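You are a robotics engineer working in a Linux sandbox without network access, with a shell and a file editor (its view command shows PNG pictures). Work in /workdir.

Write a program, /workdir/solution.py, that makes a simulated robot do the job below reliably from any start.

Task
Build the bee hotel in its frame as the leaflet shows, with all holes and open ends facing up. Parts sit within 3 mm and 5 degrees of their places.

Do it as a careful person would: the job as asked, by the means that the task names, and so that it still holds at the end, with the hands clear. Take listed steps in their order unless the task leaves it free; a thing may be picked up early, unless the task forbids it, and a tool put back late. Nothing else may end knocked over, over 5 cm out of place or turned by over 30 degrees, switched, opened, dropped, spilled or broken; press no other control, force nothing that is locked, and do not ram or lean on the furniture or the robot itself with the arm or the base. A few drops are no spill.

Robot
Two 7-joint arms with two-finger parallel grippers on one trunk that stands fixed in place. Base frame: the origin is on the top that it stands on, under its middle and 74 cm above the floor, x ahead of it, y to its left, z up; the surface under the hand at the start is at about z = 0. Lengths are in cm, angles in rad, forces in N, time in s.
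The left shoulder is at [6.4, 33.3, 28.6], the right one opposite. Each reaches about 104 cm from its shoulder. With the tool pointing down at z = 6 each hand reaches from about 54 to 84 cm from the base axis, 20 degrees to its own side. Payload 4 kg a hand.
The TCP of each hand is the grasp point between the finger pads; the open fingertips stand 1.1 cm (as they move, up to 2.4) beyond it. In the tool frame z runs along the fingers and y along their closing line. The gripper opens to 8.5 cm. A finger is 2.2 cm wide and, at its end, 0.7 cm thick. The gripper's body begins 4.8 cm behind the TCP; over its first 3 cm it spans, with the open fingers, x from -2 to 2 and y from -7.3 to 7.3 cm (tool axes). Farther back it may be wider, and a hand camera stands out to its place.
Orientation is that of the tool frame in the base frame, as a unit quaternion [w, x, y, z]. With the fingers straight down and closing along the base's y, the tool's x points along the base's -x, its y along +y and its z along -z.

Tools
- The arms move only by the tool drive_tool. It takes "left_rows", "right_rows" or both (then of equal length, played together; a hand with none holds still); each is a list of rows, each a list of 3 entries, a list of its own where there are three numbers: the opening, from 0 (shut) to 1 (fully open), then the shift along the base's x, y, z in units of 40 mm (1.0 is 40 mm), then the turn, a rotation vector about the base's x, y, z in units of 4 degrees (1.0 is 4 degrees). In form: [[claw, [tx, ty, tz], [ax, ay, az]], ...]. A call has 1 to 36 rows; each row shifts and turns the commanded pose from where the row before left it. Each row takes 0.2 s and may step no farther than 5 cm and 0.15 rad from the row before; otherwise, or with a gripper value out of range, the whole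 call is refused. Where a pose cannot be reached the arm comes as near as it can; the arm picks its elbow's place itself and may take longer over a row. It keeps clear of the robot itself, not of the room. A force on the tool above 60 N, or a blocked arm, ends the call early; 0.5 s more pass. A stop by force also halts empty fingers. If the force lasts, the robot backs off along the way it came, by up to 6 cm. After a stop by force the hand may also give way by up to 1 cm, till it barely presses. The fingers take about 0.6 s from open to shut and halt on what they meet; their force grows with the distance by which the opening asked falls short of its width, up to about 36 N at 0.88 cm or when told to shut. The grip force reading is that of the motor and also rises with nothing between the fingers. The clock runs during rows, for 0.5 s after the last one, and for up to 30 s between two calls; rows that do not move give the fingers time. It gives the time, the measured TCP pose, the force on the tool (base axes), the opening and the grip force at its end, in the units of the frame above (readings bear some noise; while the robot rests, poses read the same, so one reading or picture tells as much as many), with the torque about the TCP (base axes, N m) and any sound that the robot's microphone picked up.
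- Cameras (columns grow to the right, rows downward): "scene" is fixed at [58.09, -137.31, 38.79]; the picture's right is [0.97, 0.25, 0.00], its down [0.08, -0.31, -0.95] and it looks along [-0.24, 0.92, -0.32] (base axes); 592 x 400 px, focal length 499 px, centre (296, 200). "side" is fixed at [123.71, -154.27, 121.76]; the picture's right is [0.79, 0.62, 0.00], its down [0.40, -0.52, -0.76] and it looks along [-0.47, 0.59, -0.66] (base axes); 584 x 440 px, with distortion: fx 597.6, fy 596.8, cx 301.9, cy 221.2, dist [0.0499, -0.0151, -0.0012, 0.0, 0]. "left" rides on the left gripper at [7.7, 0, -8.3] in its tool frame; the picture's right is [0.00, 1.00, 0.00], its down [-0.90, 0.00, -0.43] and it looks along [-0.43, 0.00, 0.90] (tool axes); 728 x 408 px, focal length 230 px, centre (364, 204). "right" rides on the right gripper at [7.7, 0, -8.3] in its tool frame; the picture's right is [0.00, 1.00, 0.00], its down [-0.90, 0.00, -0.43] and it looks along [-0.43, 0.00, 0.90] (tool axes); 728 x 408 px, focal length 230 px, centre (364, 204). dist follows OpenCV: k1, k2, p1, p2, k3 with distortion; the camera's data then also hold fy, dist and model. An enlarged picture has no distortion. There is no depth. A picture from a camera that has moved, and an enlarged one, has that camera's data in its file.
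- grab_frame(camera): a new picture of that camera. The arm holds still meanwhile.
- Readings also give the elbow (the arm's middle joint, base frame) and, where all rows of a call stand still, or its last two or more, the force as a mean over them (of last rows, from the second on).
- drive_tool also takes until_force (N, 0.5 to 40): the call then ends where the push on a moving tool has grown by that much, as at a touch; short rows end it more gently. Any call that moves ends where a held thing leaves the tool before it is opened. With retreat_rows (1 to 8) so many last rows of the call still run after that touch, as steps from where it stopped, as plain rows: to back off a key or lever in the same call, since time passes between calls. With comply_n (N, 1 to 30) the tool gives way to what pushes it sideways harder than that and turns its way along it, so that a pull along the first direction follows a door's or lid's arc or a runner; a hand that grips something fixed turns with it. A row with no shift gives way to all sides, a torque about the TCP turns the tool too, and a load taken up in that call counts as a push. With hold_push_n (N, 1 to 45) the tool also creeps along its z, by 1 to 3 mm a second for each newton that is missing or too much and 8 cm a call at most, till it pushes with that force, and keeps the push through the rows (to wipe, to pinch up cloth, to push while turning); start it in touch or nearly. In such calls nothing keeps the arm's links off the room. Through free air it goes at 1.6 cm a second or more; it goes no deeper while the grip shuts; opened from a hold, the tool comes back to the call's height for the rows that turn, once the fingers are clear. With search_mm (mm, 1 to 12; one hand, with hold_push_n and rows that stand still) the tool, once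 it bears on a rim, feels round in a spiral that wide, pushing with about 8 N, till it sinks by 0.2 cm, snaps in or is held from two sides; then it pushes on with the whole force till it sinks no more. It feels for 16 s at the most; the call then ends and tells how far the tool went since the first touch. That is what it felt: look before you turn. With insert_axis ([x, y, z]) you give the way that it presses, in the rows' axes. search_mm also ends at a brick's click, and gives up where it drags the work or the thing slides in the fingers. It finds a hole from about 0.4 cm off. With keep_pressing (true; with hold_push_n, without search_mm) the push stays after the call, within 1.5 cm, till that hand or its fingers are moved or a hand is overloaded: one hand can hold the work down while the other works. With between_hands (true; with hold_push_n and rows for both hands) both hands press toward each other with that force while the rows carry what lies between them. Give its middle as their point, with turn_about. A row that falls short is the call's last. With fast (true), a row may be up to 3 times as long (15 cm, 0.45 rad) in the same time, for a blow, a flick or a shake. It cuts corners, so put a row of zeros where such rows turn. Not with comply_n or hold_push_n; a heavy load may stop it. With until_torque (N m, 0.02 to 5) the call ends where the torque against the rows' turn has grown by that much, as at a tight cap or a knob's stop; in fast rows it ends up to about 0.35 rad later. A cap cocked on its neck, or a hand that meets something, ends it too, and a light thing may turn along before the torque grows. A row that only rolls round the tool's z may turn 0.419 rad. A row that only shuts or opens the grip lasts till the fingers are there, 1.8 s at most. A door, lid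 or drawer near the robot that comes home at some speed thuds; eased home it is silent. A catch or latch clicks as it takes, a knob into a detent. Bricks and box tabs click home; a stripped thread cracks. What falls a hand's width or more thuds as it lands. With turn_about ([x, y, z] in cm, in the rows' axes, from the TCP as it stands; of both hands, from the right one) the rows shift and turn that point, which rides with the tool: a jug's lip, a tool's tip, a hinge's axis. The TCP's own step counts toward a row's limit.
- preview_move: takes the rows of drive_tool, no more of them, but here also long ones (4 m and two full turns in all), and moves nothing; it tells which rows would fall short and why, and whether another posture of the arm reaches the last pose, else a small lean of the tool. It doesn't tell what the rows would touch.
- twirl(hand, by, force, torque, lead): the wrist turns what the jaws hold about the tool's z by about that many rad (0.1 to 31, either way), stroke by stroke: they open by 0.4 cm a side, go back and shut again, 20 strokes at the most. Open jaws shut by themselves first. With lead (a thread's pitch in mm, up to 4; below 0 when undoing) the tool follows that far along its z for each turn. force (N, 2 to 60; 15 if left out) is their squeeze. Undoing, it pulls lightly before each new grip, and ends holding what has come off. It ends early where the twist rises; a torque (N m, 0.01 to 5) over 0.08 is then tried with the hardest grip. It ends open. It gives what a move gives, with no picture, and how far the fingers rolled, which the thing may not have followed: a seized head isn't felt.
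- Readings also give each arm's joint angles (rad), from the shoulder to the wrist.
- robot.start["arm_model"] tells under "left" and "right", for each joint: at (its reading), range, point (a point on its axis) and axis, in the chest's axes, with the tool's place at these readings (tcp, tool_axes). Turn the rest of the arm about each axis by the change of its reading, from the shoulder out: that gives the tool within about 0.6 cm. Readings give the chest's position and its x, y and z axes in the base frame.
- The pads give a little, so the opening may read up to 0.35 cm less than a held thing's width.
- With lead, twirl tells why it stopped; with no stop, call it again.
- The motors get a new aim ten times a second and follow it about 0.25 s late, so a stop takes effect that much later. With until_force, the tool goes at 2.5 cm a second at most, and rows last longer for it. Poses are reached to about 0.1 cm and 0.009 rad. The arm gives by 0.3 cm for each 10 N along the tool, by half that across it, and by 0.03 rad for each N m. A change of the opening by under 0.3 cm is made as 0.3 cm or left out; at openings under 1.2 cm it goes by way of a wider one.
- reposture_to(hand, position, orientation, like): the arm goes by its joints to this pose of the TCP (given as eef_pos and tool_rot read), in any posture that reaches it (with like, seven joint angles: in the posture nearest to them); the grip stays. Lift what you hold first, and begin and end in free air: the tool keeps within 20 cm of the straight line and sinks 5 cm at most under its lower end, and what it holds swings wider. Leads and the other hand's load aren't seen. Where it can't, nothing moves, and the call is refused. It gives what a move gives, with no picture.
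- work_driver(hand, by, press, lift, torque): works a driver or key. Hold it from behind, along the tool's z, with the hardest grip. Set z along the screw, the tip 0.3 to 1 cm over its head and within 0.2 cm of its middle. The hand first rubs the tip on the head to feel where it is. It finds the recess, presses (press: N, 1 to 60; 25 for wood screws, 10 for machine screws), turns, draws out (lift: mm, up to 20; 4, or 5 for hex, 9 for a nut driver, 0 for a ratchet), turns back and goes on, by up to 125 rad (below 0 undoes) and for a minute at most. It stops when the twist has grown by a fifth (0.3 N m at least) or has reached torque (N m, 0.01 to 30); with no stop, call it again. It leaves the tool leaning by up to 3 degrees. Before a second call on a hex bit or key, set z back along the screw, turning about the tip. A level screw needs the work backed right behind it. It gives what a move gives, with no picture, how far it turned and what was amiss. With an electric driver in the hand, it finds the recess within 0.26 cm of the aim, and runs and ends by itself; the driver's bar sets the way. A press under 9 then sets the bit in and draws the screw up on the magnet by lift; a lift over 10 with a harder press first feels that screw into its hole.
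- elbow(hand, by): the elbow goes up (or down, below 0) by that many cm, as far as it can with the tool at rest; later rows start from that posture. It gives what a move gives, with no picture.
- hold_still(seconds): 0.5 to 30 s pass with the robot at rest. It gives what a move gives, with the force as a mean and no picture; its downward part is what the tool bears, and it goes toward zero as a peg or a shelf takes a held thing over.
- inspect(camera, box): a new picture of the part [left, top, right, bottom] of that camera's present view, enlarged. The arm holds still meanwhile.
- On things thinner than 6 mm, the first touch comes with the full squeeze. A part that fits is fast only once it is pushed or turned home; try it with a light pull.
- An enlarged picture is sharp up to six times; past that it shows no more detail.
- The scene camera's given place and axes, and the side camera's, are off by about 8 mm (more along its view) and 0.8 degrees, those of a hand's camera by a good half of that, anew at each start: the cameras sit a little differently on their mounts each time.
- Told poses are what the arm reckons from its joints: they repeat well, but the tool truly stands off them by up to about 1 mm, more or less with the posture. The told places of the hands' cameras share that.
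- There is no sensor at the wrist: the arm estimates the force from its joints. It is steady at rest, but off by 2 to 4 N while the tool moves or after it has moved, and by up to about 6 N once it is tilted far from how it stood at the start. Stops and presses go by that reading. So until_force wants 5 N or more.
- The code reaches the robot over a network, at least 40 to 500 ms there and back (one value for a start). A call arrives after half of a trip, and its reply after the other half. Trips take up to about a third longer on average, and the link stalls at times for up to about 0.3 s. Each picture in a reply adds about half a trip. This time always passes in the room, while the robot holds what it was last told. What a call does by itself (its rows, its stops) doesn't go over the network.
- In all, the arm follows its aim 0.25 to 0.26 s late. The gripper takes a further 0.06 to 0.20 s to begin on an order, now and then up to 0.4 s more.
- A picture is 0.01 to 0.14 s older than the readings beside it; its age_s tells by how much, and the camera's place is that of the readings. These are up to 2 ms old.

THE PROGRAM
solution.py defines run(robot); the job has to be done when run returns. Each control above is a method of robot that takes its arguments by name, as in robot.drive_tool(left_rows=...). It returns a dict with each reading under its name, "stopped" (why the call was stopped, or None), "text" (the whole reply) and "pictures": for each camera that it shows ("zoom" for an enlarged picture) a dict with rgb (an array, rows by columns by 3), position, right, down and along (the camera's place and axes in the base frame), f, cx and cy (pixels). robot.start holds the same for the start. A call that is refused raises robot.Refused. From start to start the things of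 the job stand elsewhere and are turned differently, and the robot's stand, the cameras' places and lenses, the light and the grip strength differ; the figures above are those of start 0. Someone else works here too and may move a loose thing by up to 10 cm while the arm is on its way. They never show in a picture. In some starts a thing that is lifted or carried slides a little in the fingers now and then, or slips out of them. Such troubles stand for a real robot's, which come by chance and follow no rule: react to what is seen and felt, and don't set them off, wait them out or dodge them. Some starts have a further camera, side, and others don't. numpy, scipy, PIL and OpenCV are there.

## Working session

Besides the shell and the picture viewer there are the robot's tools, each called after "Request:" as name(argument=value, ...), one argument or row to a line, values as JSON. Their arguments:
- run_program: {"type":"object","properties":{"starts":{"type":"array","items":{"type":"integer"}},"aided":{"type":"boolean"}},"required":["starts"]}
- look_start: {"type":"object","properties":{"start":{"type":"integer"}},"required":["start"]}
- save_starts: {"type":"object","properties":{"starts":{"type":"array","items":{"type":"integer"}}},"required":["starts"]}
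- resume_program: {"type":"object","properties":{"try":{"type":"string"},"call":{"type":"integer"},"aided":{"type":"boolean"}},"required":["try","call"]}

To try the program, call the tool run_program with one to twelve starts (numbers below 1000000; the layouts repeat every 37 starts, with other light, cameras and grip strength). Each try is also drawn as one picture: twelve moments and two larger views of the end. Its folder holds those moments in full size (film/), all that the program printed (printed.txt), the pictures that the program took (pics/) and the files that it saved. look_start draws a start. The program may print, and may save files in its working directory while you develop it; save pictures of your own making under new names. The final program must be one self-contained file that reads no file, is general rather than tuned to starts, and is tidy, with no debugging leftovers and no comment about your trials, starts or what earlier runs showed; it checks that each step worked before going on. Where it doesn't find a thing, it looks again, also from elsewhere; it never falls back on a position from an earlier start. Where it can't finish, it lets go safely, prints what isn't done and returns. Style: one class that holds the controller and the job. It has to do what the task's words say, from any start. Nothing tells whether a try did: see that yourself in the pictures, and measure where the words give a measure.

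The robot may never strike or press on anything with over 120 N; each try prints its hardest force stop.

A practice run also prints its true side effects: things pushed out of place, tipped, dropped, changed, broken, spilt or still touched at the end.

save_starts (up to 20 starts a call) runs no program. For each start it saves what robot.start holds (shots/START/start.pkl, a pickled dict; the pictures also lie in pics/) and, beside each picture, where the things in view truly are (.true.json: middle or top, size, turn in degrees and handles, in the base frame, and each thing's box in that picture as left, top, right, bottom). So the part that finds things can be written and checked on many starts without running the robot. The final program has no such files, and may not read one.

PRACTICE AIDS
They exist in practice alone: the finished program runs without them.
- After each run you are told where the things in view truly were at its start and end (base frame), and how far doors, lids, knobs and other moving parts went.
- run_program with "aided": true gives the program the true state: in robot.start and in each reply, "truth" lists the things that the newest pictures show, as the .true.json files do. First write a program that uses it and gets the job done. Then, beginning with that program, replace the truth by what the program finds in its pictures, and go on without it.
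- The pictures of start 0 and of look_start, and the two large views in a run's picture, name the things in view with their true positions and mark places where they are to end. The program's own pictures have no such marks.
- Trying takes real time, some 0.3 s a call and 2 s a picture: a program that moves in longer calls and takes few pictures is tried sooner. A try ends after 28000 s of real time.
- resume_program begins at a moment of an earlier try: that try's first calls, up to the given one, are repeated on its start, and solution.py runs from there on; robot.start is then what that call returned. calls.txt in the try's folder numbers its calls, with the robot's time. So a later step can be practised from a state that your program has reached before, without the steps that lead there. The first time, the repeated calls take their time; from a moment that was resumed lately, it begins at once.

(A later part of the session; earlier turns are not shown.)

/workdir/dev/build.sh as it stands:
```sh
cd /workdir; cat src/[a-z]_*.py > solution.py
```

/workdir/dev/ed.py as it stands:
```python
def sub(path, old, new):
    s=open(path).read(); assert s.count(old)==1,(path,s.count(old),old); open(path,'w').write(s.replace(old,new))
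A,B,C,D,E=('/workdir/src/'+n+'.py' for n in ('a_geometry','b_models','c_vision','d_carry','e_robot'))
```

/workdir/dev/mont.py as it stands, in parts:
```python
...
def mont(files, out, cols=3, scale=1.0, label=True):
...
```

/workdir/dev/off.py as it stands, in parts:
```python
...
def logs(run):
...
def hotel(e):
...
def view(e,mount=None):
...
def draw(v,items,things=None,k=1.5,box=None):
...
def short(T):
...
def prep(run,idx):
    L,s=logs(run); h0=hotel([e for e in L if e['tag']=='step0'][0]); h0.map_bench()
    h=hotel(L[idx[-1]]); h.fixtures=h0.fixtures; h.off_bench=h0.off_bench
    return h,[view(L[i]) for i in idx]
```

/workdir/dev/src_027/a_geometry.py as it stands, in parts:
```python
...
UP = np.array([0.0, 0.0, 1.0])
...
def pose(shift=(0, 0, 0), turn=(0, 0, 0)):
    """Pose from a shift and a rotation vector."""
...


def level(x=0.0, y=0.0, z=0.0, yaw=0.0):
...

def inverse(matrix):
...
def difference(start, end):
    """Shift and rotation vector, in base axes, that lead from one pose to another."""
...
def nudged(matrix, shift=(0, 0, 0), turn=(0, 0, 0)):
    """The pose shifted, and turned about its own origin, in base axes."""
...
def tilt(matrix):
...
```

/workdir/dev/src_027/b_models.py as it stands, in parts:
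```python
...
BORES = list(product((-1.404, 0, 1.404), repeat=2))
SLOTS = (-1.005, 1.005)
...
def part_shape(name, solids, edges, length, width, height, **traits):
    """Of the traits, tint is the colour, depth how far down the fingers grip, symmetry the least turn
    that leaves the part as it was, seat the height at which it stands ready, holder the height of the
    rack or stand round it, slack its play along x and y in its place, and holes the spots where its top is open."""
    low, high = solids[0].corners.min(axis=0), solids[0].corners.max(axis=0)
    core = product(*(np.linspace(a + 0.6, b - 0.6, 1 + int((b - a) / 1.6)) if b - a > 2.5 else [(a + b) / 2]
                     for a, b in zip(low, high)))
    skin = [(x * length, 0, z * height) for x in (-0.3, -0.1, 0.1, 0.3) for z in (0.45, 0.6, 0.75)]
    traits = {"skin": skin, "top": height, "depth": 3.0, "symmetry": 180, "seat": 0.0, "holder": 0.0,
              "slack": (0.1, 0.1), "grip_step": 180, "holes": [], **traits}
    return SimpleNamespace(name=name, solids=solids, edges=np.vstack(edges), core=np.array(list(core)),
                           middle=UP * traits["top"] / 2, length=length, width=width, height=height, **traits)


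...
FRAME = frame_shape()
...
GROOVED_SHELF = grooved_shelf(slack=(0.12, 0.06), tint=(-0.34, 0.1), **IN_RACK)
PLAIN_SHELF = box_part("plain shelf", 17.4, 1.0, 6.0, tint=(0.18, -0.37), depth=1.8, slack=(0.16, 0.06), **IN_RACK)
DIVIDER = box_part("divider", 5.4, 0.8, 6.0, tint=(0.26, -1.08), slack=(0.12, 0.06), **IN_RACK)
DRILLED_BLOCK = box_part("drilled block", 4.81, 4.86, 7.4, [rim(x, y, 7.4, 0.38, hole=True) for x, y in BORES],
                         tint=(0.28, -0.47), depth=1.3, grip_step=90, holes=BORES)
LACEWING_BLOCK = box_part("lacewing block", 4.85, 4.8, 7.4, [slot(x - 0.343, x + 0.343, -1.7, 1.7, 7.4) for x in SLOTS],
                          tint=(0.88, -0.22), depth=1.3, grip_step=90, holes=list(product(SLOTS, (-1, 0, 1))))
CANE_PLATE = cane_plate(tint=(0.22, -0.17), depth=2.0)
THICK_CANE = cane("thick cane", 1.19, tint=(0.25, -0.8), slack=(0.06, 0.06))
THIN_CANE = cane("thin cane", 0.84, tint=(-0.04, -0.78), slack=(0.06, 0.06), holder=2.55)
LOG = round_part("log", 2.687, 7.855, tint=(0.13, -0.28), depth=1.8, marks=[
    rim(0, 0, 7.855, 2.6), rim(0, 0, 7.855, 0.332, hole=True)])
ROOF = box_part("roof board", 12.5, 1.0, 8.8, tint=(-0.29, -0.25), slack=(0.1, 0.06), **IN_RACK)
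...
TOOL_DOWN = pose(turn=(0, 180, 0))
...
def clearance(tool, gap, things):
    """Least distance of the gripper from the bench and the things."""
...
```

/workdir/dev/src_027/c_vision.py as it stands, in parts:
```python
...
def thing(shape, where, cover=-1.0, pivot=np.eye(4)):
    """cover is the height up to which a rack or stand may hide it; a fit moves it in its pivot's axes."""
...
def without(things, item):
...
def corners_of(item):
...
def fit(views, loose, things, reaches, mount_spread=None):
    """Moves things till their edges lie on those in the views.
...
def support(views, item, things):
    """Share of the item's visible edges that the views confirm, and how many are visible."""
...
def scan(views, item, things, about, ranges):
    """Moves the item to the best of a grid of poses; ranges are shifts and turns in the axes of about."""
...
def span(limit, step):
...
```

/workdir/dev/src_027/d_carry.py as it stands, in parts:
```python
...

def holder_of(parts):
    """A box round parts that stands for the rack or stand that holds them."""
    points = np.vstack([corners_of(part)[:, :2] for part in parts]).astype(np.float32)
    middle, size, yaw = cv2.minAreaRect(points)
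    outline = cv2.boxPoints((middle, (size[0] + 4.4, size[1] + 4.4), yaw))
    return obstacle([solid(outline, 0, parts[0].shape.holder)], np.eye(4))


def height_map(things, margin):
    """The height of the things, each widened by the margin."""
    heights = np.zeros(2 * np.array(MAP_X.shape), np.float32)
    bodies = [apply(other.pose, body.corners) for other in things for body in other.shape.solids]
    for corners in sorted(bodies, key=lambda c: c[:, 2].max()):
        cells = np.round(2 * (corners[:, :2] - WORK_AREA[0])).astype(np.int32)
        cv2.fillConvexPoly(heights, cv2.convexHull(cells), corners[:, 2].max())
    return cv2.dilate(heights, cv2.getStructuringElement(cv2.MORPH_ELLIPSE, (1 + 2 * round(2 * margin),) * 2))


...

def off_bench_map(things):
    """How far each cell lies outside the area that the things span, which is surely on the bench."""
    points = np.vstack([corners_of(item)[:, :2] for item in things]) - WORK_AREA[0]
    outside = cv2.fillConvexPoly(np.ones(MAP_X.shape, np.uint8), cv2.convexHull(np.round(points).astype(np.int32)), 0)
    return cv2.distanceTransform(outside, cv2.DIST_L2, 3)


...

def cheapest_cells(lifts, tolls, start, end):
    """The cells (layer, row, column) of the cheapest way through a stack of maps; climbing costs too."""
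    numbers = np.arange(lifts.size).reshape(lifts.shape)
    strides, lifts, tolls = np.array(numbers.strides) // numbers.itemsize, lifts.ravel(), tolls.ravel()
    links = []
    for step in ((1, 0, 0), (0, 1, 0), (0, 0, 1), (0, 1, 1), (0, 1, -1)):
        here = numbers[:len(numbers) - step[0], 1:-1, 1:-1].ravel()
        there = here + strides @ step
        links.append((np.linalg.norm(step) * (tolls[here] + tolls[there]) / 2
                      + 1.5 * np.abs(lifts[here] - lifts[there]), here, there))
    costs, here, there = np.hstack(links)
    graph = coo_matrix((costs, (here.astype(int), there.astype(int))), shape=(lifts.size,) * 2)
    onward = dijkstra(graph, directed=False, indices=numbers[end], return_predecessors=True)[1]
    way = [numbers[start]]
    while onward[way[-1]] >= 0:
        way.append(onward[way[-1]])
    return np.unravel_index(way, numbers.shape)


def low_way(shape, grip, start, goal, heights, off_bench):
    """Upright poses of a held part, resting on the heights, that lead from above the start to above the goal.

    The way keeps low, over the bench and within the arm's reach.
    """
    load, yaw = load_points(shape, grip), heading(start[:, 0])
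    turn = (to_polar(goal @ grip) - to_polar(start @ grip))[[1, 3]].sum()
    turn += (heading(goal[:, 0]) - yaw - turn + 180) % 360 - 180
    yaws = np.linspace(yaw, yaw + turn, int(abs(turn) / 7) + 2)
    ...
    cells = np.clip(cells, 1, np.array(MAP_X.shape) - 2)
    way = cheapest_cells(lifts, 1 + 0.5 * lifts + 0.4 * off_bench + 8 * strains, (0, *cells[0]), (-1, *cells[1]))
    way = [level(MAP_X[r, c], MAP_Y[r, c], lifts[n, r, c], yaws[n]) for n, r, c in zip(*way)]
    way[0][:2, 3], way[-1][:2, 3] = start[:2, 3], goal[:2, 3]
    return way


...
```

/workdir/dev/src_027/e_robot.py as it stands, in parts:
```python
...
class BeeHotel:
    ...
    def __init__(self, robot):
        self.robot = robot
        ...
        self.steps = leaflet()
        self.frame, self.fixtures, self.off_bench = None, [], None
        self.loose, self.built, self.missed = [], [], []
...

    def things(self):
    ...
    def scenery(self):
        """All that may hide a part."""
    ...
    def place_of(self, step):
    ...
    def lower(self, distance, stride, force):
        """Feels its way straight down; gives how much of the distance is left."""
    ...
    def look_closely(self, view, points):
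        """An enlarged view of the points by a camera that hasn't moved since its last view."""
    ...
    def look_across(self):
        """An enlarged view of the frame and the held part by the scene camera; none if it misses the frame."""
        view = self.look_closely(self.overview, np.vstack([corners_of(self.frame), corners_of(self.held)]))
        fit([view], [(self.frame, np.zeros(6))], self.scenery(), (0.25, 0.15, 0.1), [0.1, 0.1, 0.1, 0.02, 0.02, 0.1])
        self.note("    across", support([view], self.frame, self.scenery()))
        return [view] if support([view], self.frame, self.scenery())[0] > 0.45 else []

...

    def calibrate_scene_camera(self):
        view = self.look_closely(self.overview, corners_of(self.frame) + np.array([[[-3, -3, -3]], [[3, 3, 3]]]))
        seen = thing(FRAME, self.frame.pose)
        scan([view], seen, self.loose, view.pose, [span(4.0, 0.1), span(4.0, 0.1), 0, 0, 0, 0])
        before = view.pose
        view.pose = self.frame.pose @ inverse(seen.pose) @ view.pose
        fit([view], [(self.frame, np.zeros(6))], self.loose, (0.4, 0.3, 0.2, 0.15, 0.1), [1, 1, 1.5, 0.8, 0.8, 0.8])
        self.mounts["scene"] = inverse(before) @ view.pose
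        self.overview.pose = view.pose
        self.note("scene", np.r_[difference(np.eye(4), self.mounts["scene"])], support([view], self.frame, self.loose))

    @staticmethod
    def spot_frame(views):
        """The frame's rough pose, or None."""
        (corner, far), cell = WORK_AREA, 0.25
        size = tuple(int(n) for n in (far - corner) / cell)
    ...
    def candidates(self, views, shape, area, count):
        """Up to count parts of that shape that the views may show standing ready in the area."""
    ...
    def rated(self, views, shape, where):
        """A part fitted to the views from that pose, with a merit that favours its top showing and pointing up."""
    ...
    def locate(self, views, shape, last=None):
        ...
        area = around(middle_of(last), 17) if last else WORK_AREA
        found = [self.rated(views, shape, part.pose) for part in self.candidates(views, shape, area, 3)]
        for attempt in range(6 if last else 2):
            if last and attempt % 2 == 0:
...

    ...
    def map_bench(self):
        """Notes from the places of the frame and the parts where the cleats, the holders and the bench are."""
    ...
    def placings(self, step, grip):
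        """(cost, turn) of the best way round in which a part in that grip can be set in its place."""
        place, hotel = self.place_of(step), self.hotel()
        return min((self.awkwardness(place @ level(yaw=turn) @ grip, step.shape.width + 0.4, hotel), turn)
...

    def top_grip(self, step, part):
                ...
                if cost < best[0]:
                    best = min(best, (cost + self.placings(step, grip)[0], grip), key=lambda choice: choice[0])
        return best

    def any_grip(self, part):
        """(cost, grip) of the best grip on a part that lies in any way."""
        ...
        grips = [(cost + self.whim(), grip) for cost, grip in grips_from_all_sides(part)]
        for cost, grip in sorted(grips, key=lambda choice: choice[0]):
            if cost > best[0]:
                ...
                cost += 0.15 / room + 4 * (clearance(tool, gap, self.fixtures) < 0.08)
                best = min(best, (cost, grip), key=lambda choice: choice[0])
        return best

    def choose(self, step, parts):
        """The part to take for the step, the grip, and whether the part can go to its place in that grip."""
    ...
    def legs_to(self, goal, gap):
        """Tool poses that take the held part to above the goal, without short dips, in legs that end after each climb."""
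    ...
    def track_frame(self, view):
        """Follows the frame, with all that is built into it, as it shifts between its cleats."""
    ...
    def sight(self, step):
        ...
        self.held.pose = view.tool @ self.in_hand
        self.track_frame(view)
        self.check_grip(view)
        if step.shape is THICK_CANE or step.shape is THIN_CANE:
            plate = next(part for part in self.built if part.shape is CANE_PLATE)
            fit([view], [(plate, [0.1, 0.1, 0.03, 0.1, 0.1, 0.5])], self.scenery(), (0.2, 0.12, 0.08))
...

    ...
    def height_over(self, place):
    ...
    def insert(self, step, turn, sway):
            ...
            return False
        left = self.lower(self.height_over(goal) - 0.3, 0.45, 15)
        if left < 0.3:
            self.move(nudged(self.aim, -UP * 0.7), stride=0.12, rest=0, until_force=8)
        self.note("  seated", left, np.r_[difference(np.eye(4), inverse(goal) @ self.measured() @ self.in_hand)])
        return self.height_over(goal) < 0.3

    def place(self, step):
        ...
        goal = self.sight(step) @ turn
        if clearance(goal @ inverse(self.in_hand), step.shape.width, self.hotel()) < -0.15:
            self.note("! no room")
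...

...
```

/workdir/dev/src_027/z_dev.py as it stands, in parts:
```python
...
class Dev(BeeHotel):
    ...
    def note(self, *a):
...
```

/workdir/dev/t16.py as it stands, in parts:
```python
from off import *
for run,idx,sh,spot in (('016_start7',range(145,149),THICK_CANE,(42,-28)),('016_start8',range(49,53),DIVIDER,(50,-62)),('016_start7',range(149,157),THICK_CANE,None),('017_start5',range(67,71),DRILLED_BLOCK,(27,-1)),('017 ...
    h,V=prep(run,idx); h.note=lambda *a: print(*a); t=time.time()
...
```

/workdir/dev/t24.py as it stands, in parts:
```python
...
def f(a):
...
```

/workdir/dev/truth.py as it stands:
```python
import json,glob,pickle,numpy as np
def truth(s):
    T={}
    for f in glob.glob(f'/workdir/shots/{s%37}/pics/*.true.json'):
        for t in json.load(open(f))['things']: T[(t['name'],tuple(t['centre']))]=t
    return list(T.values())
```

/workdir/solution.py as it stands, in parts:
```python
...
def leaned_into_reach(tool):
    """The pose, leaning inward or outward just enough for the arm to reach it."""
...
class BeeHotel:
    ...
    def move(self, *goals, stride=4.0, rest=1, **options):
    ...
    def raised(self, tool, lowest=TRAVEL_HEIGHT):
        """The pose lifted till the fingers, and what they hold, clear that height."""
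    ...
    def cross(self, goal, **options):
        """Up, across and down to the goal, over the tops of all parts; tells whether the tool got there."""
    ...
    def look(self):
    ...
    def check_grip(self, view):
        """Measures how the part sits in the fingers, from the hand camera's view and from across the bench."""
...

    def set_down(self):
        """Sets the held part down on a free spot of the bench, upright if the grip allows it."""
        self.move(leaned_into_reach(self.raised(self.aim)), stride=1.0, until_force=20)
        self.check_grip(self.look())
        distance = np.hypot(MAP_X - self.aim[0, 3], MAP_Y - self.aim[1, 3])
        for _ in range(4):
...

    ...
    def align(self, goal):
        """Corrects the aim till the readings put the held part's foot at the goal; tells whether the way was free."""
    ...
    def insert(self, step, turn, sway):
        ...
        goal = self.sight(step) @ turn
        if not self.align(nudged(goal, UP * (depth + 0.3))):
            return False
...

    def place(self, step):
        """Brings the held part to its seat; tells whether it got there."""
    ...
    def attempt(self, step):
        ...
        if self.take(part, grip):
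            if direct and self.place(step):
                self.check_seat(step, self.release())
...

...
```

Request:
run_program(
  starts=[87],
  aided=true,
)

```text
start 87: the program ran to its end; ended at 50 s after 29 calls; force stops 0; side effects: none; picture: runs/028_start87/film.png
truly, at the start (base frame, cm): grooved shelf board middle [41.5, -79.0, 3.6], turned 90.0 degrees; plain shelf board middle [36.5, -79.0, 3.6], turned 90.0 degrees; divider board middle [46.5, -83.7, 3.6], turned 90.0 degrees; drilled block middle [23.3, -26.4, 3.7], turned 81.0 degrees; roof board middle [31.5, -79.0, 5.0], turned 90.0 degrees; divider board middle [46.5, -74.3, 3.6], turned 90.0 degrees; drilled block middle [56.0, -24.3, 3.7], turned -13.0 degrees; roof board middle [26.5, -79.0, 5.0], turned 90.0 degrees; lacewing block middle [56.8, -9.3, 3.7], turned -56.0 degrees; cane plate middle [55.7, -81.7, 1.7], turned 99.0 degrees; thick bamboo cane middle [48.0, -26.7, 4.5], turned 32.0 degrees; thin bamboo cane middle [29.0, -29.5, 4.5], turned 90.0 degrees; thin bamboo cane middle [35.0, -23.7, 4.5], turned 90.0 degrees; thick bamboo cane middle [14.6, -23.4, 4.5], turned 177.0 degrees; thick bamboo cane middle [42.2, -28.9, 4.5], turned 51.0 degrees; thin bamboo cane middle [29.0, -17.9, 4.5], turned 90.0 degrees
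truly, at the end (base frame, cm): grooved shelf board middle [41.5, -79.0, 3.6], turned 90.0 degrees; plain shelf board middle [36.5, -79.0, 3.6], turned 90.0 degrees; divider board middle [46.5, -83.7, 3.6], turned 90.0 degrees; drilled block middle [23.3, -26.4, 3.7], turned 81.0 degrees; roof board middle [31.5, -79.0, 5.0], turned 90.0 degrees; divider board middle [46.5, -74.3, 3.6], turned 90.0 degrees; drilled block middle [56.0, -24.3, 3.7], turned -13.0 degrees; roof board middle [26.5, -79.0, 5.0], turned 90.0 degrees; lacewing block middle [56.8, -9.3, 3.7], turned -56.0 degrees; cane plate middle [55.7, -81.7, 1.7], turned 99.0 degrees; thick bamboo cane middle [48.0, -26.7, 4.5], turned 32.0 degrees; thin bamboo cane middle [29.0, -29.5, 4.5], turned 90.0 degrees; thin bamboo cane middle [35.0, -23.7, 4.5], turned 90.0 degrees; thick bamboo cane middle [14.6, -23.4, 4.5], turned 177.0 degrees; thick bamboo cane middle [42.2, -28.9, 4.5], turned 51.0 degrees; thin bamboo cane middle [29.0, -17.9, 4.5], turned 90.0 degrees
```

```bash
cd /workdir/dev; sh build.sh; cat ../runs/028_start87/notes.txt; cat > t32.py <<'EOF'
from off import *
L,s=logs('028_start87'); e=[e for e in L if e.get('camera')=='scene'][0]
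h=hotel(e); v=view(e); print(v.image.shape)
seen = thing(FRAME, h.frame.pose)
scan([v], seen, h.loose, v.pose, [span(4.0, 0.1), span(4.0, 0.1), 0, 0, 0, 0])
b=v.pose; v.pose = h.frame.pose @ inverse(seen.pose) @ v.pose
print(short(inverse(b)@v.pose))
ims=[draw(v,[h.frame],h.things(),1.6)]
fit([v], [(h.frame, np.zeros(6))], h.loose, (0.4, 0.3, 0.2, 0.15, 0.1), [1, 1, 1.5, 0.8, 0.8, 0.8])
print(short(inverse(b)@v.pose),support([v],h.frame,h.loose))
ims.append(draw(v,[h.frame],h.things(),1.6)); mont(ims,'m1.png',1)
EOF
python3 t32.py
```

```text
scene [-0.45  1.9   0.12  0.17  0.43  0.25] (0.71,756) #12
(400, 592, 3)
[ 0.3  1.6  0.   0.  -0.   0. ]
[-0.451  1.905  0.117  0.17   0.427  0.246] (np.float64(0.7056484714386955), 756)
```

View /workdir/dev/m1.png

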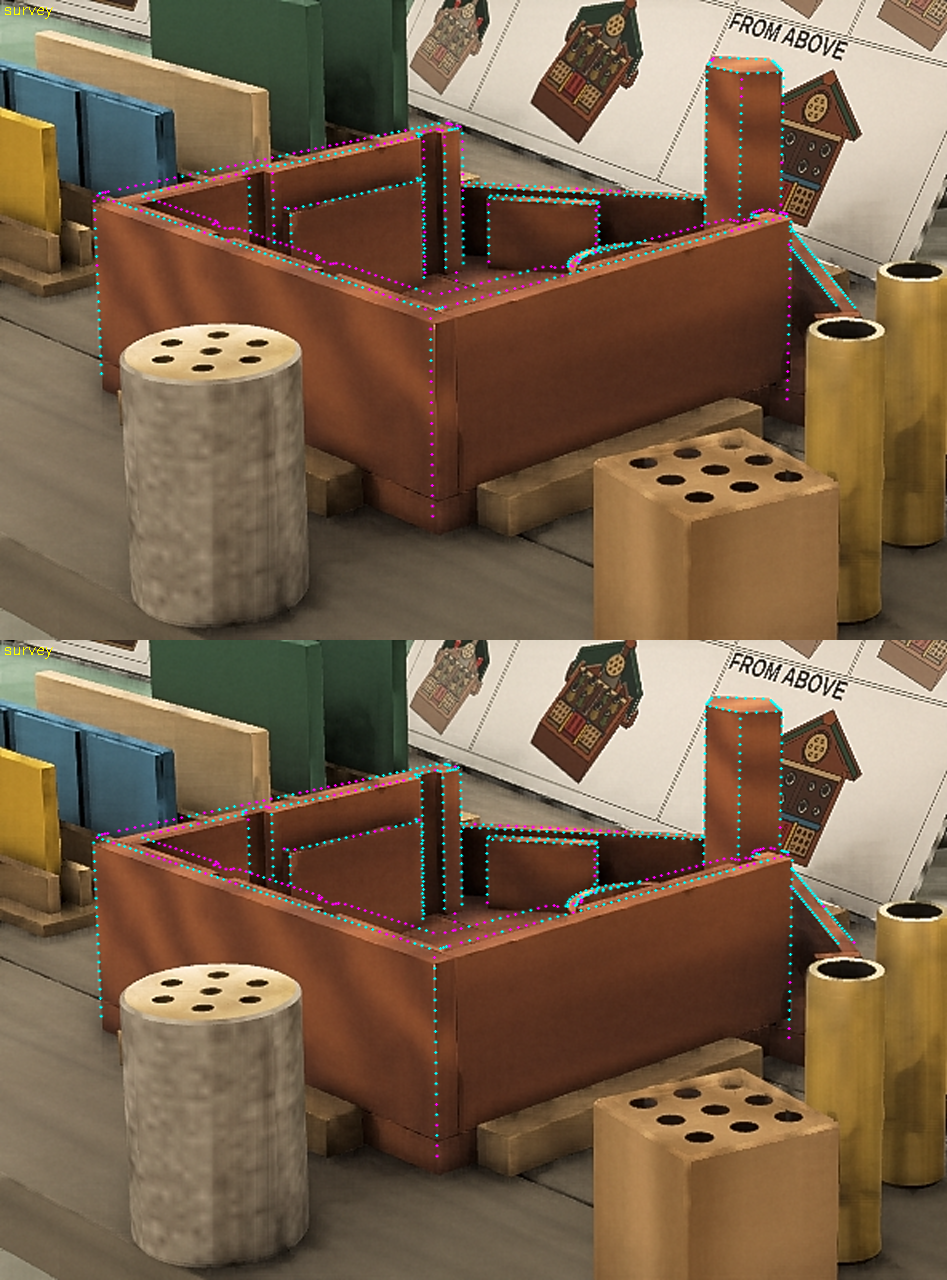

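```bash
cd /workdir/dev; cat > t33.py <<'EOF'
from off import *
import copy
rng=np.random.default_rng(1)
def old(h,v):
    seen = thing(FRAME, h.frame.pose)
    scan([v], seen, h.loose, v.pose, [span(4.0, 0.1), span(4.0, 0.1), 0, 0, 0, 0])
    v.pose = h.frame.pose @ inverse(seen.pose) @ v.pose
    fit([v], [(h.frame, np.zeros(6))], h.loose, (0.4, 0.3, 0.2, 0.15, 0.1), [1, 1, 1.5, 0.8, 0.8, 0.8])
    return support([v],h.frame,h.loose)[0]
def new(h,v):
    seen = thing(FRAME, h.frame.pose)
    scan([v], seen, h.loose, v.pose, [span(4.0, 0.1), span(4.0, 0.1), 0, 0, 0, 0])
    rough = h.frame.pose @ inverse(seen.pose) @ v.pose; r=[]
    for x,y in product((-0.3,0,0.3),repeat=2):
        v.pose=rough@level(x,y)
        fit([v], [(h.frame, np.zeros(6))], h.loose, (0.4, 0.3, 0.2, 0.15, 0.1), [1, 1, 1.5, 0.8, 0.8, 0.8])
        r.append(support([v],h.frame,h.loose)[0])
    return max(r),sum(np.array(r)>0.85)
for run in ('028_start87','016_start8','019_start53','025_start44','017_start40','025_start4'):
    L,s=logs(run); e=[e for e in L if e.get('camera')=='scene'][0]; h=hotel(e); out=[]
    for k in range(8):
        v=view(e); P=v.pose
        if k:
            d=np.linalg.norm(P[:3,3]-h.frame.pose[:3,3]); 
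            P=P@level(z=d)@pose(rng.normal(0,[.7,.7,1.2]),rng.normal(0,[.4,.4,.6]))@level(z=-d)
        v.pose=P; a=old(h,v); v.pose=P; b=new(h,v); out.append('%.2f/%.2f,%d'%(a,*b))
    print(run,*out)
EOF
time python3 t33.py
```

```text
028_start87 0.71/0.94,3 0.93/0.94,6 0.94/0.94,6 0.69/0.94,3 0.94/0.94,5 0.94/0.94,6 0.65/0.94,3 0.69/0.94,3
016_start8 0.95/0.95,5 0.95/0.95,5 0.94/0.95,4 0.95/0.95,4 0.95/0.95,7 0.95/0.95,6 0.95/0.95,6 0.95/0.95,5
019_start53 0.96/0.97,8 0.96/0.97,8 0.96/0.96,7 0.96/0.97,7 0.96/0.96,7 0.96/0.96,8 0.97/0.97,8 0.96/0.97,5
025_start44 0.95/0.95,6 0.95/0.95,6 0.95/0.95,4 0.95/0.95,6 0.95/0.95,3 0.95/0.95,8 0.95/0.95,6 0.61/0.95,2
017_start40 0.95/0.96,4 0.95/0.96,5 0.96/0.96,5 0.95/0.96,7 0.96/0.96,7 0.75/0.96,2 0.84/0.96,1 0.96/0.96,8
025_start4 0.93/0.93,7 0.93/0.93,6 0.93/0.93,5 0.93/0.93,5 0.93/0.93,6 0.68/0.93,2 0.93/0.93,6 0.93/0.93,6
real	0m37.251s
user	0m35.179s
sys	0m2.757s
```

```bash
cd /workdir/dev; cat > t34.py <<'EOF'
import re,glob,sys,numpy as np,collections
R=collections.defaultdict(list); S=collections.defaultdict(list)
for run in sys.argv[1:]:
  for d in sorted(glob.glob(f'/workdir/runs/{run}_start*')):
    for l in open(d+'/notes.txt'):
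        m=re.match(r'(pick|! rescue) (\D+) \d',l)
        if m: part=m.group(2)
        m=re.match(r'  seated \S+ \[(.*?)\]',l)
        if m: se=[float(x) for x in m.group(1).split()]
        m=re.match(r'  check \[(.*?)\] \((.*?),',l)
        if m:
            v=[float(x) for x in m.group(1).split()]; R[part].append(v+[float(m.group(2))]); S[part].append(se)
for p,v in R.items():
    v=np.array(v); s=np.array(S[p]); q=lambda a: np.percentile(a,[50,90,100]).round(2)
    print(p,len(v),'shift',q(np.hypot(v[:,0],v[:,1])),'tilt',q(np.hypot(v[:,3],v[:,4])),'sup',np.sort(v[:,6])[:3],'| seated xy',q(np.hypot(s[:,0],s[:,1])),'z',s[:,2].min(),s[:,2].max())
EOF
python3 t34.py 024 027
```

```text
grooved shelf 24 shift [0.07 0.13 0.17] tilt [0.16 0.37 0.61] sup [0.88 0.9  0.92] | seated xy [0.06 0.13 0.14] z -0.21 0.15
plain shelf 24 shift [0.05 0.08 0.11] tilt [0.05 0.22 0.31] sup [0.87 0.93 0.93] | seated xy [0.04 0.09 0.16] z -0.13 0.05
divider 48 shift [0.05 0.08 0.11] tilt [0.05 0.16 0.3 ] sup [0.81 0.86 0.89] | seated xy [0.05 0.11 0.12] z -0.29 0.13
drilled block 48 shift [0.05 0.09 0.12] tilt [0.1  0.18 0.31] sup [0.71 0.77 0.78] | seated xy [0.06 0.09 0.13] z -0.02 0.11
lacewing block 23 shift [0.06 0.09 0.11] tilt [0.09 0.17 0.27] sup [0.87 0.94 0.94] | seated xy [0.06 0.11 0.12] z 0.02 0.12
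cane plate 23 shift [0.06 0.08 0.09] tilt [0.23 0.45 0.53] sup [0.84 0.85 0.86] | seated xy [0.07 0.1  0.13] z -0.1 0.15
thick cane 92 shift [0.12 0.19 0.26] tilt [0.09 0.17 0.22] sup [0.78 0.88 0.91] | seated xy [0.05 0.12 0.19] z -0.2 0.04
thin cane 92 shift [0.15 0.2  0.24] tilt [0.12 0.17 0.22] sup [0.42 0.66 0.74] | seated xy [0.06 0.11 0.15] z -0.39 0.01
log 22 shift [0.09 0.12 0.13] tilt [0.21 0.32 0.56] sup [0.74 0.74 0.75] | seated xy [0.07 0.11 0.19] z -0.08 0.02
roof board 44 shift [0.06 0.12 0.16] tilt [0.15 0.43 0.61] sup [0.82 0.82 0.88] | seated xy [0.06 0.11 0.13] z -0.19 0.07
```

```bash
cd /workdir/dev; cat > e1.py <<'EOF'
from ed import *
# scene camera: several starting poses, and a gate
sub(E,'''    def calibrate_scene_camera(self):
        view = self.look_closely(self.overview, corners_of(self.frame) + np.array([[[-3, -3, -3]], [[3, 3, 3]]]))
        seen = thing(FRAME, self.frame.pose)
        scan([view], seen, self.loose, view.pose, [span(4.0, 0.1), span(4.0, 0.1), 0, 0, 0, 0])
        before = view.pose
        view.pose = self.frame.pose @ inverse(seen.pose) @ view.pose
        fit([view], [(self.frame, np.zeros(6))], self.loose, (0.4, 0.3, 0.2, 0.15, 0.1), [1, 1, 1.5, 0.8, 0.8, 0.8])
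        self.mounts["scene"] = inverse(before) @ view.pose
        self.overview.pose = view.pose
        self.note("scene", np.r_[difference(np.eye(4), self.mounts["scene"])], support([view], self.frame, self.loose))
''','''    def calibrate_scene_camera(self):
        """Fits the scene camera's pose to the frame; the camera stays unused if no pose fits well."""
        view = self.look_closely(self.overview, corners_of(self.frame) + np.array([[[-3, -3, -3]], [[3, 3, 3]]]))
        told, seen, fits = view.pose, thing(FRAME, self.frame.pose), []
        scan([view], seen, self.loose, told, [span(4.0, 0.1), span(4.0, 0.1), 0, 0, 0, 0])
        for x, y in product(span(0.4, 0.2), repeat=2):
            view.pose = self.frame.pose @ inverse(seen.pose) @ told @ level(x, y)
            fit([view], [(self.frame, np.zeros(6))], self.loose, (0.4, 0.3, 0.2, 0.15, 0.1), [1, 1, 1.5, 0.8, 0.8, 0.8])
            fits.append((support([view], self.frame, self.loose)[0], view.pose))
        share, self.overview.pose = max(fits, key=itemgetter(0))
        self.mounts["scene"] = inverse(told) @ self.overview.pose
        self.note("scene", np.r_[difference(np.eye(4), self.mounts["scene"])], (share, sum(f[0] > 0.85 for f in fits)))
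        if share < 0.8:
            self.overview = None
''')
sub(E,'''none if it misses the frame."""
''','''none if it misses the frame."""
        if not self.overview:
            return []
''')
# a cane may lean in its hole
sub(E,'''        self.track_frame(view)
        fit([view], [(seen, [0.2''','''        self.track_frame(view)
        if not part.shape.symmetry:
            scan([view], seen, self.scenery(), seen.pose, [0, 0, 0, span(2.4, 0.4), span(2.4, 0.4), 0])
        fit([view], [(seen, [0.2''')
# a missing part may be where it last was, or in one of its places
sub(E,'''        found = [self.rated(views, shape, part.pose) for part in self.candidates(views, shape, area, 3)]
''','''        guesses = [part.pose for part in self.candidates(views, shape, area, 3) + [last] * bool(last)]
        guesses += [self.place_of(step) for step in self.steps[len(self.built):] if step.shape is shape]
        found = [self.rated(views, shape, where) for where in guesses]
''')
sub(E,"key=lambda choice: choice[0])\n        return best\n\n    def any_grip","key=itemgetter(0))\n        return best\n\n    def any_grip")
sub(E,"sorted(grips, key=lambda choice: choice[0])","sorted(grips, key=itemgetter(0))")
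sub(E,"best = min(best, (cost, grip), key=lambda choice: choice[0])","best = min(best, (cost, grip), key=itemgetter(0))")
EOF
python3 e1.py; sed -n 1,30p ../src/a_geometry.py; cat t22.py; cat t24.py | head -40
```

```text
"""Builds the bee hotel in its frame with the right arm and its hand camera.

Lengths are in cm, angles in degrees, and poses are 4 x 4 matrices in the base frame.
Every thing is known by an edge model that is fitted to the hand camera's pictures.
"""
from contextlib import suppress
from functools import lru_cache
from itertools import islice, product
from types import SimpleNamespace

import cv2
import numpy as np
from scipy.ndimage import grey_closing
from scipy.sparse import coo_matrix
from scipy.sparse.csgraph import dijkstra
from scipy.spatial.transform import Rotation

UP = np.array([0.0, 0.0, 1.0])


# ---------------------------------------------------------------- poses

def unit(vectors):
    return vectors / np.maximum(np.linalg.norm(vectors, axis=-1, keepdims=True), 1e-9)


def dot(a, b):
    return np.sum(a * b, axis=-1)


from off import *
run='024_start77'
L,s=logs(run)
for i in (200,204,206):
    h,_=prep(run,[i+1 if i==200 else i]); e=L[i+1] if i==200 else L[i]
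    e=L[i+1] if i!=204 else L[i]
    h.held=thing(SHAPES[e['held'][0]],np.eye(4)); h.in_hand=e['held'][1]; h.aim=L[i]['tool']
    st=h.steps[14]; turn=level(yaw=h.placings(st,inverse(h.in_hand))[1])
    legs=h.legs_to(h.place_of(st)@turn,1.3)
    print(i,short(h.aim@h.in_hand))
    for leg in legs:
        print('  leg',[tuple(np.round(np.r_[(inverse(h.frame.pose)@p@h.in_hand)[:3,3],heading(p[:,0])],1)) for p in leg][-16:].__repr__().replace('np.float64',''))
from off import *
from multiprocessing import Pool
cv2.setNumThreads(1)
C=[('023_start1',147,(58.4,-48.2,3.4)),('023_start4',150,(49.7,-48.9,10.3)),('023_start51',132,(32.1,-58.7,7.0)),('023_start6',206,(52.1,-52.2,1.45)),('023_start6',53,(44.8,-68.6,.4)),('023_start6',577,None),('023_start6',237,(35.1,-50.3,9.25))]
def f(a):
    (run,i,tr),seed=a
    L,s=logs(run); h,V=prep(run,range(i,i+4)); h.random=np.random.default_rng(seed)
    st=h.steps[int(L[i]['tag'][4:])]; last=thing(st.shape,h.place_of(st)@level(yaw=10))
    n=[l for l in open(f'/workdir/runs/{run}/notes.txt') if 'FORCED' in l and abs(int(l.split('#')[1])-i)<3][0]
    last.pose[:3,3]=[float(x) for x in n[n.index('[')+1:n.index(']')].split()]
    t=time.time(); p=h.locate(V,last.shape,last)
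    return '%s %d %s %s %s %.2f  true %s %.0fs'%(run,i,last.shape.name,middle_of(p).round(1),p.pose[:3,2].round(2),p.merit,tr,time.time()-t)
if __name__=='__main__':
    with Pool(2) as P: print('\n'.join(P.map(f,[(c,s) for c in C for s in (0,1)])))
```

```bash
cd /workdir/dev; grep -l "truth(" *.py | tr '\n' ' '; cat t25.py; python3 -c "
from truth import truth
T=truth(3); print(len(T)); [print({k:v for k,v in t.items() if k!='box'}) for t in T[:3]]; print([t['name'] for t in T])"
```

```text
t2.py t3.py t30.py truth.py from off import *
h,_=prep('024_start77',[20]); h.loose=[]; h.built=[]
out=[]
for k,st in enumerate(h.steps):
    t=time.time()
    best=max((clearance(h.place_of(st)@level(yaw=turn)@level(yaw=g)@grip_pose(st.shape,0),st.shape.width+0.4,[h.frame,*h.built]),turn) for turn in range(0,360,st.shape.symmetry or 15) for g in ((0,90) if st.shape.grip_step==90 else (0,)))
    n=sum(clearance(h.place_of(st)@level(yaw=turn)@grip_pose(st.shape,0),st.shape.width+0.4,[h.frame,*h.built])>0.03 for turn in range(0,360,st.shape.symmetry or 15))
    out.append('%d:%.2f/%d'%(k,best[0],n)); h.built.append(thing(st.shape,h.place_of(st)))
print(*out, len(gripper_points(2.0)))
16
{'name': 'grooved shelf board', 'centre': [41.5, -79.0, 3.6], 'size': [17.4, 1.0, 6.0], 'yaw': 90.0, 'tilt': 0, 'foot_top_z': [0.6, 6.6]}
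{'name': 'plain shelf board', 'centre': [36.5, -79.0, 3.6], 'size': [17.4, 1.0, 6.0], 'yaw': 90.0, 'tilt': 0, 'foot_top_z': [0.6, 6.6]}
{'name': 'divider board', 'centre': [46.5, -83.7, 3.6], 'size': [5.4, 0.8, 6.0], 'yaw': 90.0, 'tilt': 0, 'foot_top_z': [0.6, 6.6]}
['grooved shelf board', 'plain shelf board', 'divider board', 'drilled block', 'roof board', 'divider board', 'drilled block', 'roof board', 'lacewing block', 'cane plate', 'thick bamboo cane', 'thin bamboo cane', 'thin bamboo cane', 'thick bamboo cane', 'thick bamboo cane', 'thin bamboo cane']
```

```bash
cd /workdir/dev; cat > e2.py <<'EOF'
from ed import *
sub(A,"from itertools import islice, product\n","from itertools import islice, product\nfrom operator import itemgetter\n")
sub(D,'''def off_bench_map(things):
    """How far each cell lies outside the area that the things span, which is surely on the bench."""
''','''def hazard_map(things):
    """Zero well inside the area that the things span, which is surely on the bench; it grows toward its rim and beyond."""
''')
sub(D,"    return cv2.distanceTransform(outside, cv2.DIST_L2, 3)\n","    return widened(cv2.distanceTransform(outside, cv2.DIST_L2, 3), 5)\n")
sub(D,"    return cv2.dilate(heights, cv2.getStructuringElement(cv2.MORPH_ELLIPSE, (1 + 2 * round(2 * margin),) * 2))\n","    return widened(heights, round(2 * margin))\n")
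sub(D,'''def holder_of(parts):''','''def widened(values, cells):
    """The greatest value within so many cells of each cell."""
    return cv2.dilate(values, cv2.getStructuringElement(cv2.MORPH_ELLIPSE, (1 + 2 * cells,) * 2))


def holder_of(parts):''')
sub(D,'''def cheapest_cells(lifts, tolls, start, end):
    """The cells (layer, row, column) of the cheapest way through a stack of maps; climbing costs too."""
    numbers = np.arange(lifts.size).reshape(lifts.shape)
    strides, lifts, tolls = np.array(numbers.strides) // numbers.itemsize, lifts.ravel(), tolls.ravel()
''','''def cheapest_cells(lifts, tolls, climb_tolls, start, end):
    """The cells (layer, row, column) of the cheapest way through a stack of maps."""
    numbers = np.arange(lifts.size).reshape(lifts.shape)
    strides = np.array(numbers.strides) // numbers.itemsize
    lifts, tolls, climb_tolls = map(np.ravel, np.broadcast_arrays(lifts, tolls, climb_tolls))
''')
sub(D,"+ 1.5 * np.abs(lifts[here]","+ climb_tolls[here] * np.abs(lifts[here]")
sub(D,"def low_way(shape, grip, start, goal, heights, off_bench):","def low_way(shape, grip, start, goal, heights, hazard):")
sub(D,"The way keeps low, over the bench and within the arm's reach.","The way keeps low, away from the bench's edge and within the arm's reach.")
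sub(D,'''    way = cheapest_cells(lifts, 1 + 0.5 * lifts + 0.4 * off_bench + 8 * strains, (0, *cells[0]), (-1, *cells[1]))
''','''    tolls = 1 + 0.5 * lifts + 0.3 * hazard + 8 * strains
    way = cheapest_cells(lifts, tolls, 1.5 + hazard, (0, *cells[0]), (-1, *cells[1]))
''')
s=open(E).read().replace("self.off_bench","self.hazard").replace("off_bench_map","hazard_map"); open(E,'w').write(s)
sub(E,"3 * cv2.blur(self.hazard, (21, 21))","1.5 * cv2.blur(self.hazard, (11, 11))")
# deeper grip on blocks
sub(B,'''how far down the fingers grip, symmetry the least turn
    that leaves the part as it was, seat the height at which it stands ready, holder the height of the
    rack or stand round it, slack its play along x and y in its place, and holes the spots where its top is open."""''','''how far down the fingers grip, sink how far the part
    slides home by itself where the fingers can't follow it, symmetry the least turn that leaves it as it was,
    seat the height at which it stands ready, holder the height of the rack or stand round it, slack its play
    along x and y in its place, and holes the spots where its top is open."""''')
sub(B,'''"depth": 3.0, "symmetry": 180, "seat": 0.0, "holder": 0.0,
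              "slack"''','''"depth": 3.0, "sink": 0.0, "symmetry": 180, "seat": 0.0,
              "holder": 0.0, "slack"''')
sub(B,"depth=1.3, grip_step=90, holes=BORES","depth=2.5, sink=1.2, grip_step=90, holes=BORES")
sub(B,"depth=1.3, grip_step=90, holes=list(product(SLOTS, (-1, 0, 1))))","depth=2.5, sink=1.2, grip_step=90,\n                          holes=list(product(SLOTS, (-1, 0, 1))))")
sub(E,"place, hotel = self.place_of(step), self.hotel()","place, hotel = nudged(self.place_of(step), UP * step.shape.sink), self.hotel()")
sub(E,"if clearance(goal @ inverse(self.in_hand), step","if clearance(nudged(goal, UP * step.shape.sink) @ inverse(self.in_hand), step")
sub(E,'''        left = self.lower(self.height_over(goal) - 0.3, 0.45, 15)
        if left < 0.3:
''','''        left = self.lower(self.height_over(goal) - max(0.3, step.shape.sink), 0.45, 15)
        if left < 0.3 and not step.shape.sink:
''')
sub(E,"return self.height_over(goal) < 0.3","return self.height_over(goal) < 0.3 + step.shape.sink")
EOF
python3 e2.py; sh build.sh; sed -i 's/h.off_bench=h0.off_bench/h.hazard=h0.hazard/' off.py; cat >> off.py <<'EOF'
NAMES={'grooved shelf board':GROOVED_SHELF,'plain shelf board':PLAIN_SHELF,'divider board':DIVIDER,'drilled block':DRILLED_BLOCK,'roof board':ROOF,'lacewing block':LACEWING_BLOCK,'cane plate':CANE_PLATE,'thick bamboo cane':THICK_CANE,'thin bamboo cane':THIN_CANE}
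def synthetic(s):
    h=hotel(dict(cit=np.eye(4),mount=np.eye(4),tool=np.eye(4),gap=8.5,frame=None,loose=[],built=[])); T=truth(s)
    for t in T:
        sh=NAMES.get(t['name'],LOG); h.loose.append(thing(sh,level(*t['centre'][:2],sh.seat,t['yaw']-90*(sh is CANE_PLATE))))
    g=T[0]['centre']; h.frame=thing(FRAME,level(g[0]+11.6,g[1]+30)); h.map_bench(); return h
EOF
cat > t35.py <<'EOF'
from off import *
from multiprocessing import Pool
cv2.setNumThreads(1)
def f(s):
    h=synthetic(s); out=[]
    for k,st in enumerate(h.steps[:7]):
        parts=[p for p in h.loose if p.shape is st.shape]
        if k<4: part=parts[0]
        else:
            part,grip,direct=h.choose(st,parts)
            h.loose=without(h.loose,part); h.held=part; h.in_hand=inverse(grip); h.aim=part.pose@grip
            turn=level(yaw=h.placings(st,grip)[1]); legs=h.legs_to(h.place_of(st)@turn,1.3)
            c=(inverse(h.frame.pose)@legs[0][-1]@h.in_hand)[:3,3]
            out.append('%s lean%2.0f n%s climb(%.0f,%.0f)'%('' if direct else 'RESCUE',tilt(grip@TOOL_DOWN),[len(l) for l in legs],c[0],c[1])); h.held=None
        h.loose=without(h.loose,part); h.built.append(thing(st.shape,h.place_of(st)))
    return str(s)+''.join(out)
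if __name__=='__main__':
    with Pool(2) as P: print('\n'.join(P.map(f,range(20))))
EOF
time python3 t35.py
```

```text
0 lean12 n[1, 79, 8] climb(-36,31) lean21 n[27, 15, 8] climb(-25,11) lean 0 n[36, 15] climb(-4,14)
1 lean 0 n[46, 8] climb(4,-5) lean12 n[14, 29, 8] climb(-24,11) lean21 n[1, 14, 50, 15] climb(-34,24)
2 lean 0 n[24, 20] climb(-4,14) lean 0 n[17, 4, 27, 8] climb(-14,32) lean 0 n[38, 15] climb(-4,14)
3 lean 0 n[1, 64, 20] climb(-30,32) lean30 n[16, 27, 8] climb(-25,11) lean 0 n[48, 15] climb(-10,14)
4 lean 0 n[1, 31, 20] climb(-12,34) lean 0 n[1, 17, 8] climb(-10,25) lean 0 n[53, 15] climb(-5,14)
5 lean 0 n[24, 20] climb(-4,14) lean 0 n[13, 34, 8] climb(-20,37) lean 0 n[32, 15] climb(-4,14)
6 lean 0 n[58, 20] climb(-6,14) lean27 n[1, 45, 8] climb(-30,21) lean21 n[76, 15] climb(-6,14)
7 lean 0 n[27, 8] climb(4,-5) lean18 n[1, 11, 46, 8] climb(-34,25) lean 0 n[1, 43, 15] climb(-12,28)
8 lean 0 n[36, 8] climb(4,-5) lean 0 n[41, 8] climb(-4,14) lean21 n[1, 73, 15] climb(-36,27)
9 lean 0 n[38, 8] climb(4,-5) lean 0 n[30, 8] climb(-1,14) lean 0 n[22, 15] climb(-4,14)
10 lean 0 n[36, 20] climb(-4,14) lean21 n[21, 7, 17] climb(-27,7) lean 0 n[44, 15] climb(-4,14)
11 lean 0 n[14, 13, 37, 20] climb(-31,35) lean24 n[17, 15, 8] climb(-25,11) lean27 n[1, 42, 15] climb(-35,21)
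12 lean 0 n[28, 20] climb(-4,14) lean21 n[11, 4, 24, 8] climb(-25,11) lean27 n[1, 28, 6, 17] climb(-36,20)
13 lean 0 n[36, 8] climb(4,-5) lean12 n[1, 10, 53, 8] climb(-30,23) lean 0 n[35, 15] climb(-4,14)
14 lean 0 n[27, 20] climb(-4,14) lean 0 n[28, 8] climb(-4,14) lean 0 n[59, 15] climb(-4,14)
15 lean 0 n[21, 20] climb(-5,14) lean 0 n[43, 8] climb(-5,14) lean 0 n[65, 15] climb(-5,14)
16 lean 0 n[27, 27, 20] climb(-11,29) lean42 n[39, 18, 8] climb(-12,31) lean 0 n[42, 15] climb(-1,14)
17 lean 0 n[38, 20] climb(-4,14) lean27 n[94, 8] climb(-4,14) lean 0 n[50, 15] climb(-4,14)
18 lean 0 n[11, 20] climb(-9,14) lean 0 n[25, 8] climb(-4,14) lean 0 n[32, 15] climb(-4,14)
19 lean 0 n[38, 8] climb(4,-5) lean12 n[1, 72, 8] climb(-30,24) lean 0 n[38, 9] climb(4,1)
real	0m8.207s
user	0m14.700s
sys	0m0.551s
```

```bash
cd /workdir/dev; cat > e3.py <<'EOF'
from ed import *
sub(D,"return widened(cv2.distanceTransform(outside, cv2.DIST_L2, 3), 5)","return (widened(cv2.distanceTransform(outside, cv2.DIST_L2, 3), 10) / 5) ** 2")
sub(D,"1.5 + hazard, (0","1.5 + 3 * hazard, (0")
sub(E,"1.5 * cv2.blur(self.hazard, (11, 11))","2 * self.hazard")
EOF
python3 e3.py; sh build.sh; python3 t35.py | sed 's/lean.. //g'
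```

```text
0 n[69, 20] climb(-4,14) n[27, 15, 8] climb(-25,11) n[36, 15] climb(-4,14)
1 n[28, 20] climb(-4,14) n[14, 29, 8] climb(-24,11) n[1, 14, 50, 15] climb(-34,24)
2 n[24, 20] climb(-4,14) n[17, 4, 27, 8] climb(-14,32) n[38, 15] climb(-4,14)
3 n[1, 64, 20] climb(-30,32) n[16, 27, 8] climb(-25,11) n[48, 15] climb(-10,14)
4 n[7, 4, 31, 20] climb(-15,33) n[1, 17, 8] climb(-10,25) n[53, 15] climb(-6,14)
5 n[24, 20] climb(-5,14) n[13, 34, 8] climb(-20,37) n[32, 15] climb(-5,14)
6 n[55, 20] climb(-10,14) n[1, 39, 8] climb(-30,21) n[76, 15] climb(-10,14)
7 n[44, 8] climb(-4,-14) n[1, 11, 46, 8] climb(-34,25) n[1, 43, 15] climb(-12,28)
8 n[48, 8] climb(-3,-14) n[41, 8] climb(-4,14) n[1, 73, 15] climb(-36,27)
9 n[51, 8] climb(-3,-14) n[30, 8] climb(-1,14) n[22, 15] climb(-4,14)
10 n[36, 20] climb(-5,14) n[21, 7, 17] climb(-27,7) n[44, 15] climb(-5,14)
11 n[14, 13, 34, 20] climb(-31,35) n[17, 5, 17] climb(-25,10) n[1, 29, 6, 17] climb(-35,21)
12 n[29, 20] climb(-8,14) n[12, 15, 8] climb(-25,11) n[1, 28, 6, 17] climb(-36,20)
13 n[18, 20] climb(-4,14) n[1, 11, 41, 8] climb(-30,23) n[35, 15] climb(-4,14)
14 n[27, 20] climb(-4,14) n[28, 8] climb(-4,14) n[59, 15] climb(-4,14)
15 n[21, 20] climb(-9,14) n[43, 8] climb(-9,14) n[65, 15] climb(-10,14)
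16 n[27, 27, 20] climb(-11,29) n[40, 18, 8] climb(-12,31) n[41, 15] climb(-11,14)
17 n[38, 20] climb(-6,14) n[94, 8] climb(-6,14) n[50, 15] climb(-6,14)
18 n[11, 20] climb(-9,14) n[25, 8] climb(-4,14) n[32, 15] climb(-4,14)
19 n[53, 8] climb(-3,-14) n[1, 13, 42, 8] climb(-30,24) n[24, 15] climb(-4,14)
```

```bash
cd /workdir/dev; cat > e4.py <<'EOF'
from ed import *
sub(E,'''            if direct and self.place(step):''','''            if (direct or step.shape.seat and self.turn_upright(step)) and self.place(step):''')
sub(E,'''    def set_down(self):
        """Sets the held part down on a free spot of the bench, upright if the grip allows it."""
        self.move(leaned_into_reach(self.raised(self.aim)), stride=1.0, until_force=20)
        self.check_grip(self.look())
''','''    def lift(self):
        self.move(leaned_into_reach(self.raised(self.aim)), stride=1.0, until_force=20)
        self.check_grip(self.look())

    def turn_upright(self, step):
        """Turns a board that was taken as it lay upright over its place; tells whether this grip will do there."""
        self.lift()
        cost, turn = self.placings(step, inverse(self.in_hand))
        above = self.raised(self.place_of(step) @ step.approach @ level(yaw=turn) @ inverse(self.in_hand))
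        return cost < np.inf and self.cross(leaned_into_reach(above), stride=1.5)

    def set_down(self):
        """Sets the held part down on a free spot of the bench, upright if the grip allows it."""
        self.lift()
''')
sub(E,'''        if not self.align(nudged(goal, UP * (depth + 0.3))):''','''        if not self.align(nudged(goal, UP * (depth + 0.3))):''')
EOF
python3 e4.py; sh build.sh; python3 -m pyflakes ../solution.py 2>/dev/null | head; python3 -c "import ast;ast.parse(open('/workdir/solution.py').read())"; df -h /workdir | tail -1
```

```text
/dev/vda        252G  2.3G   79G   3% /
```

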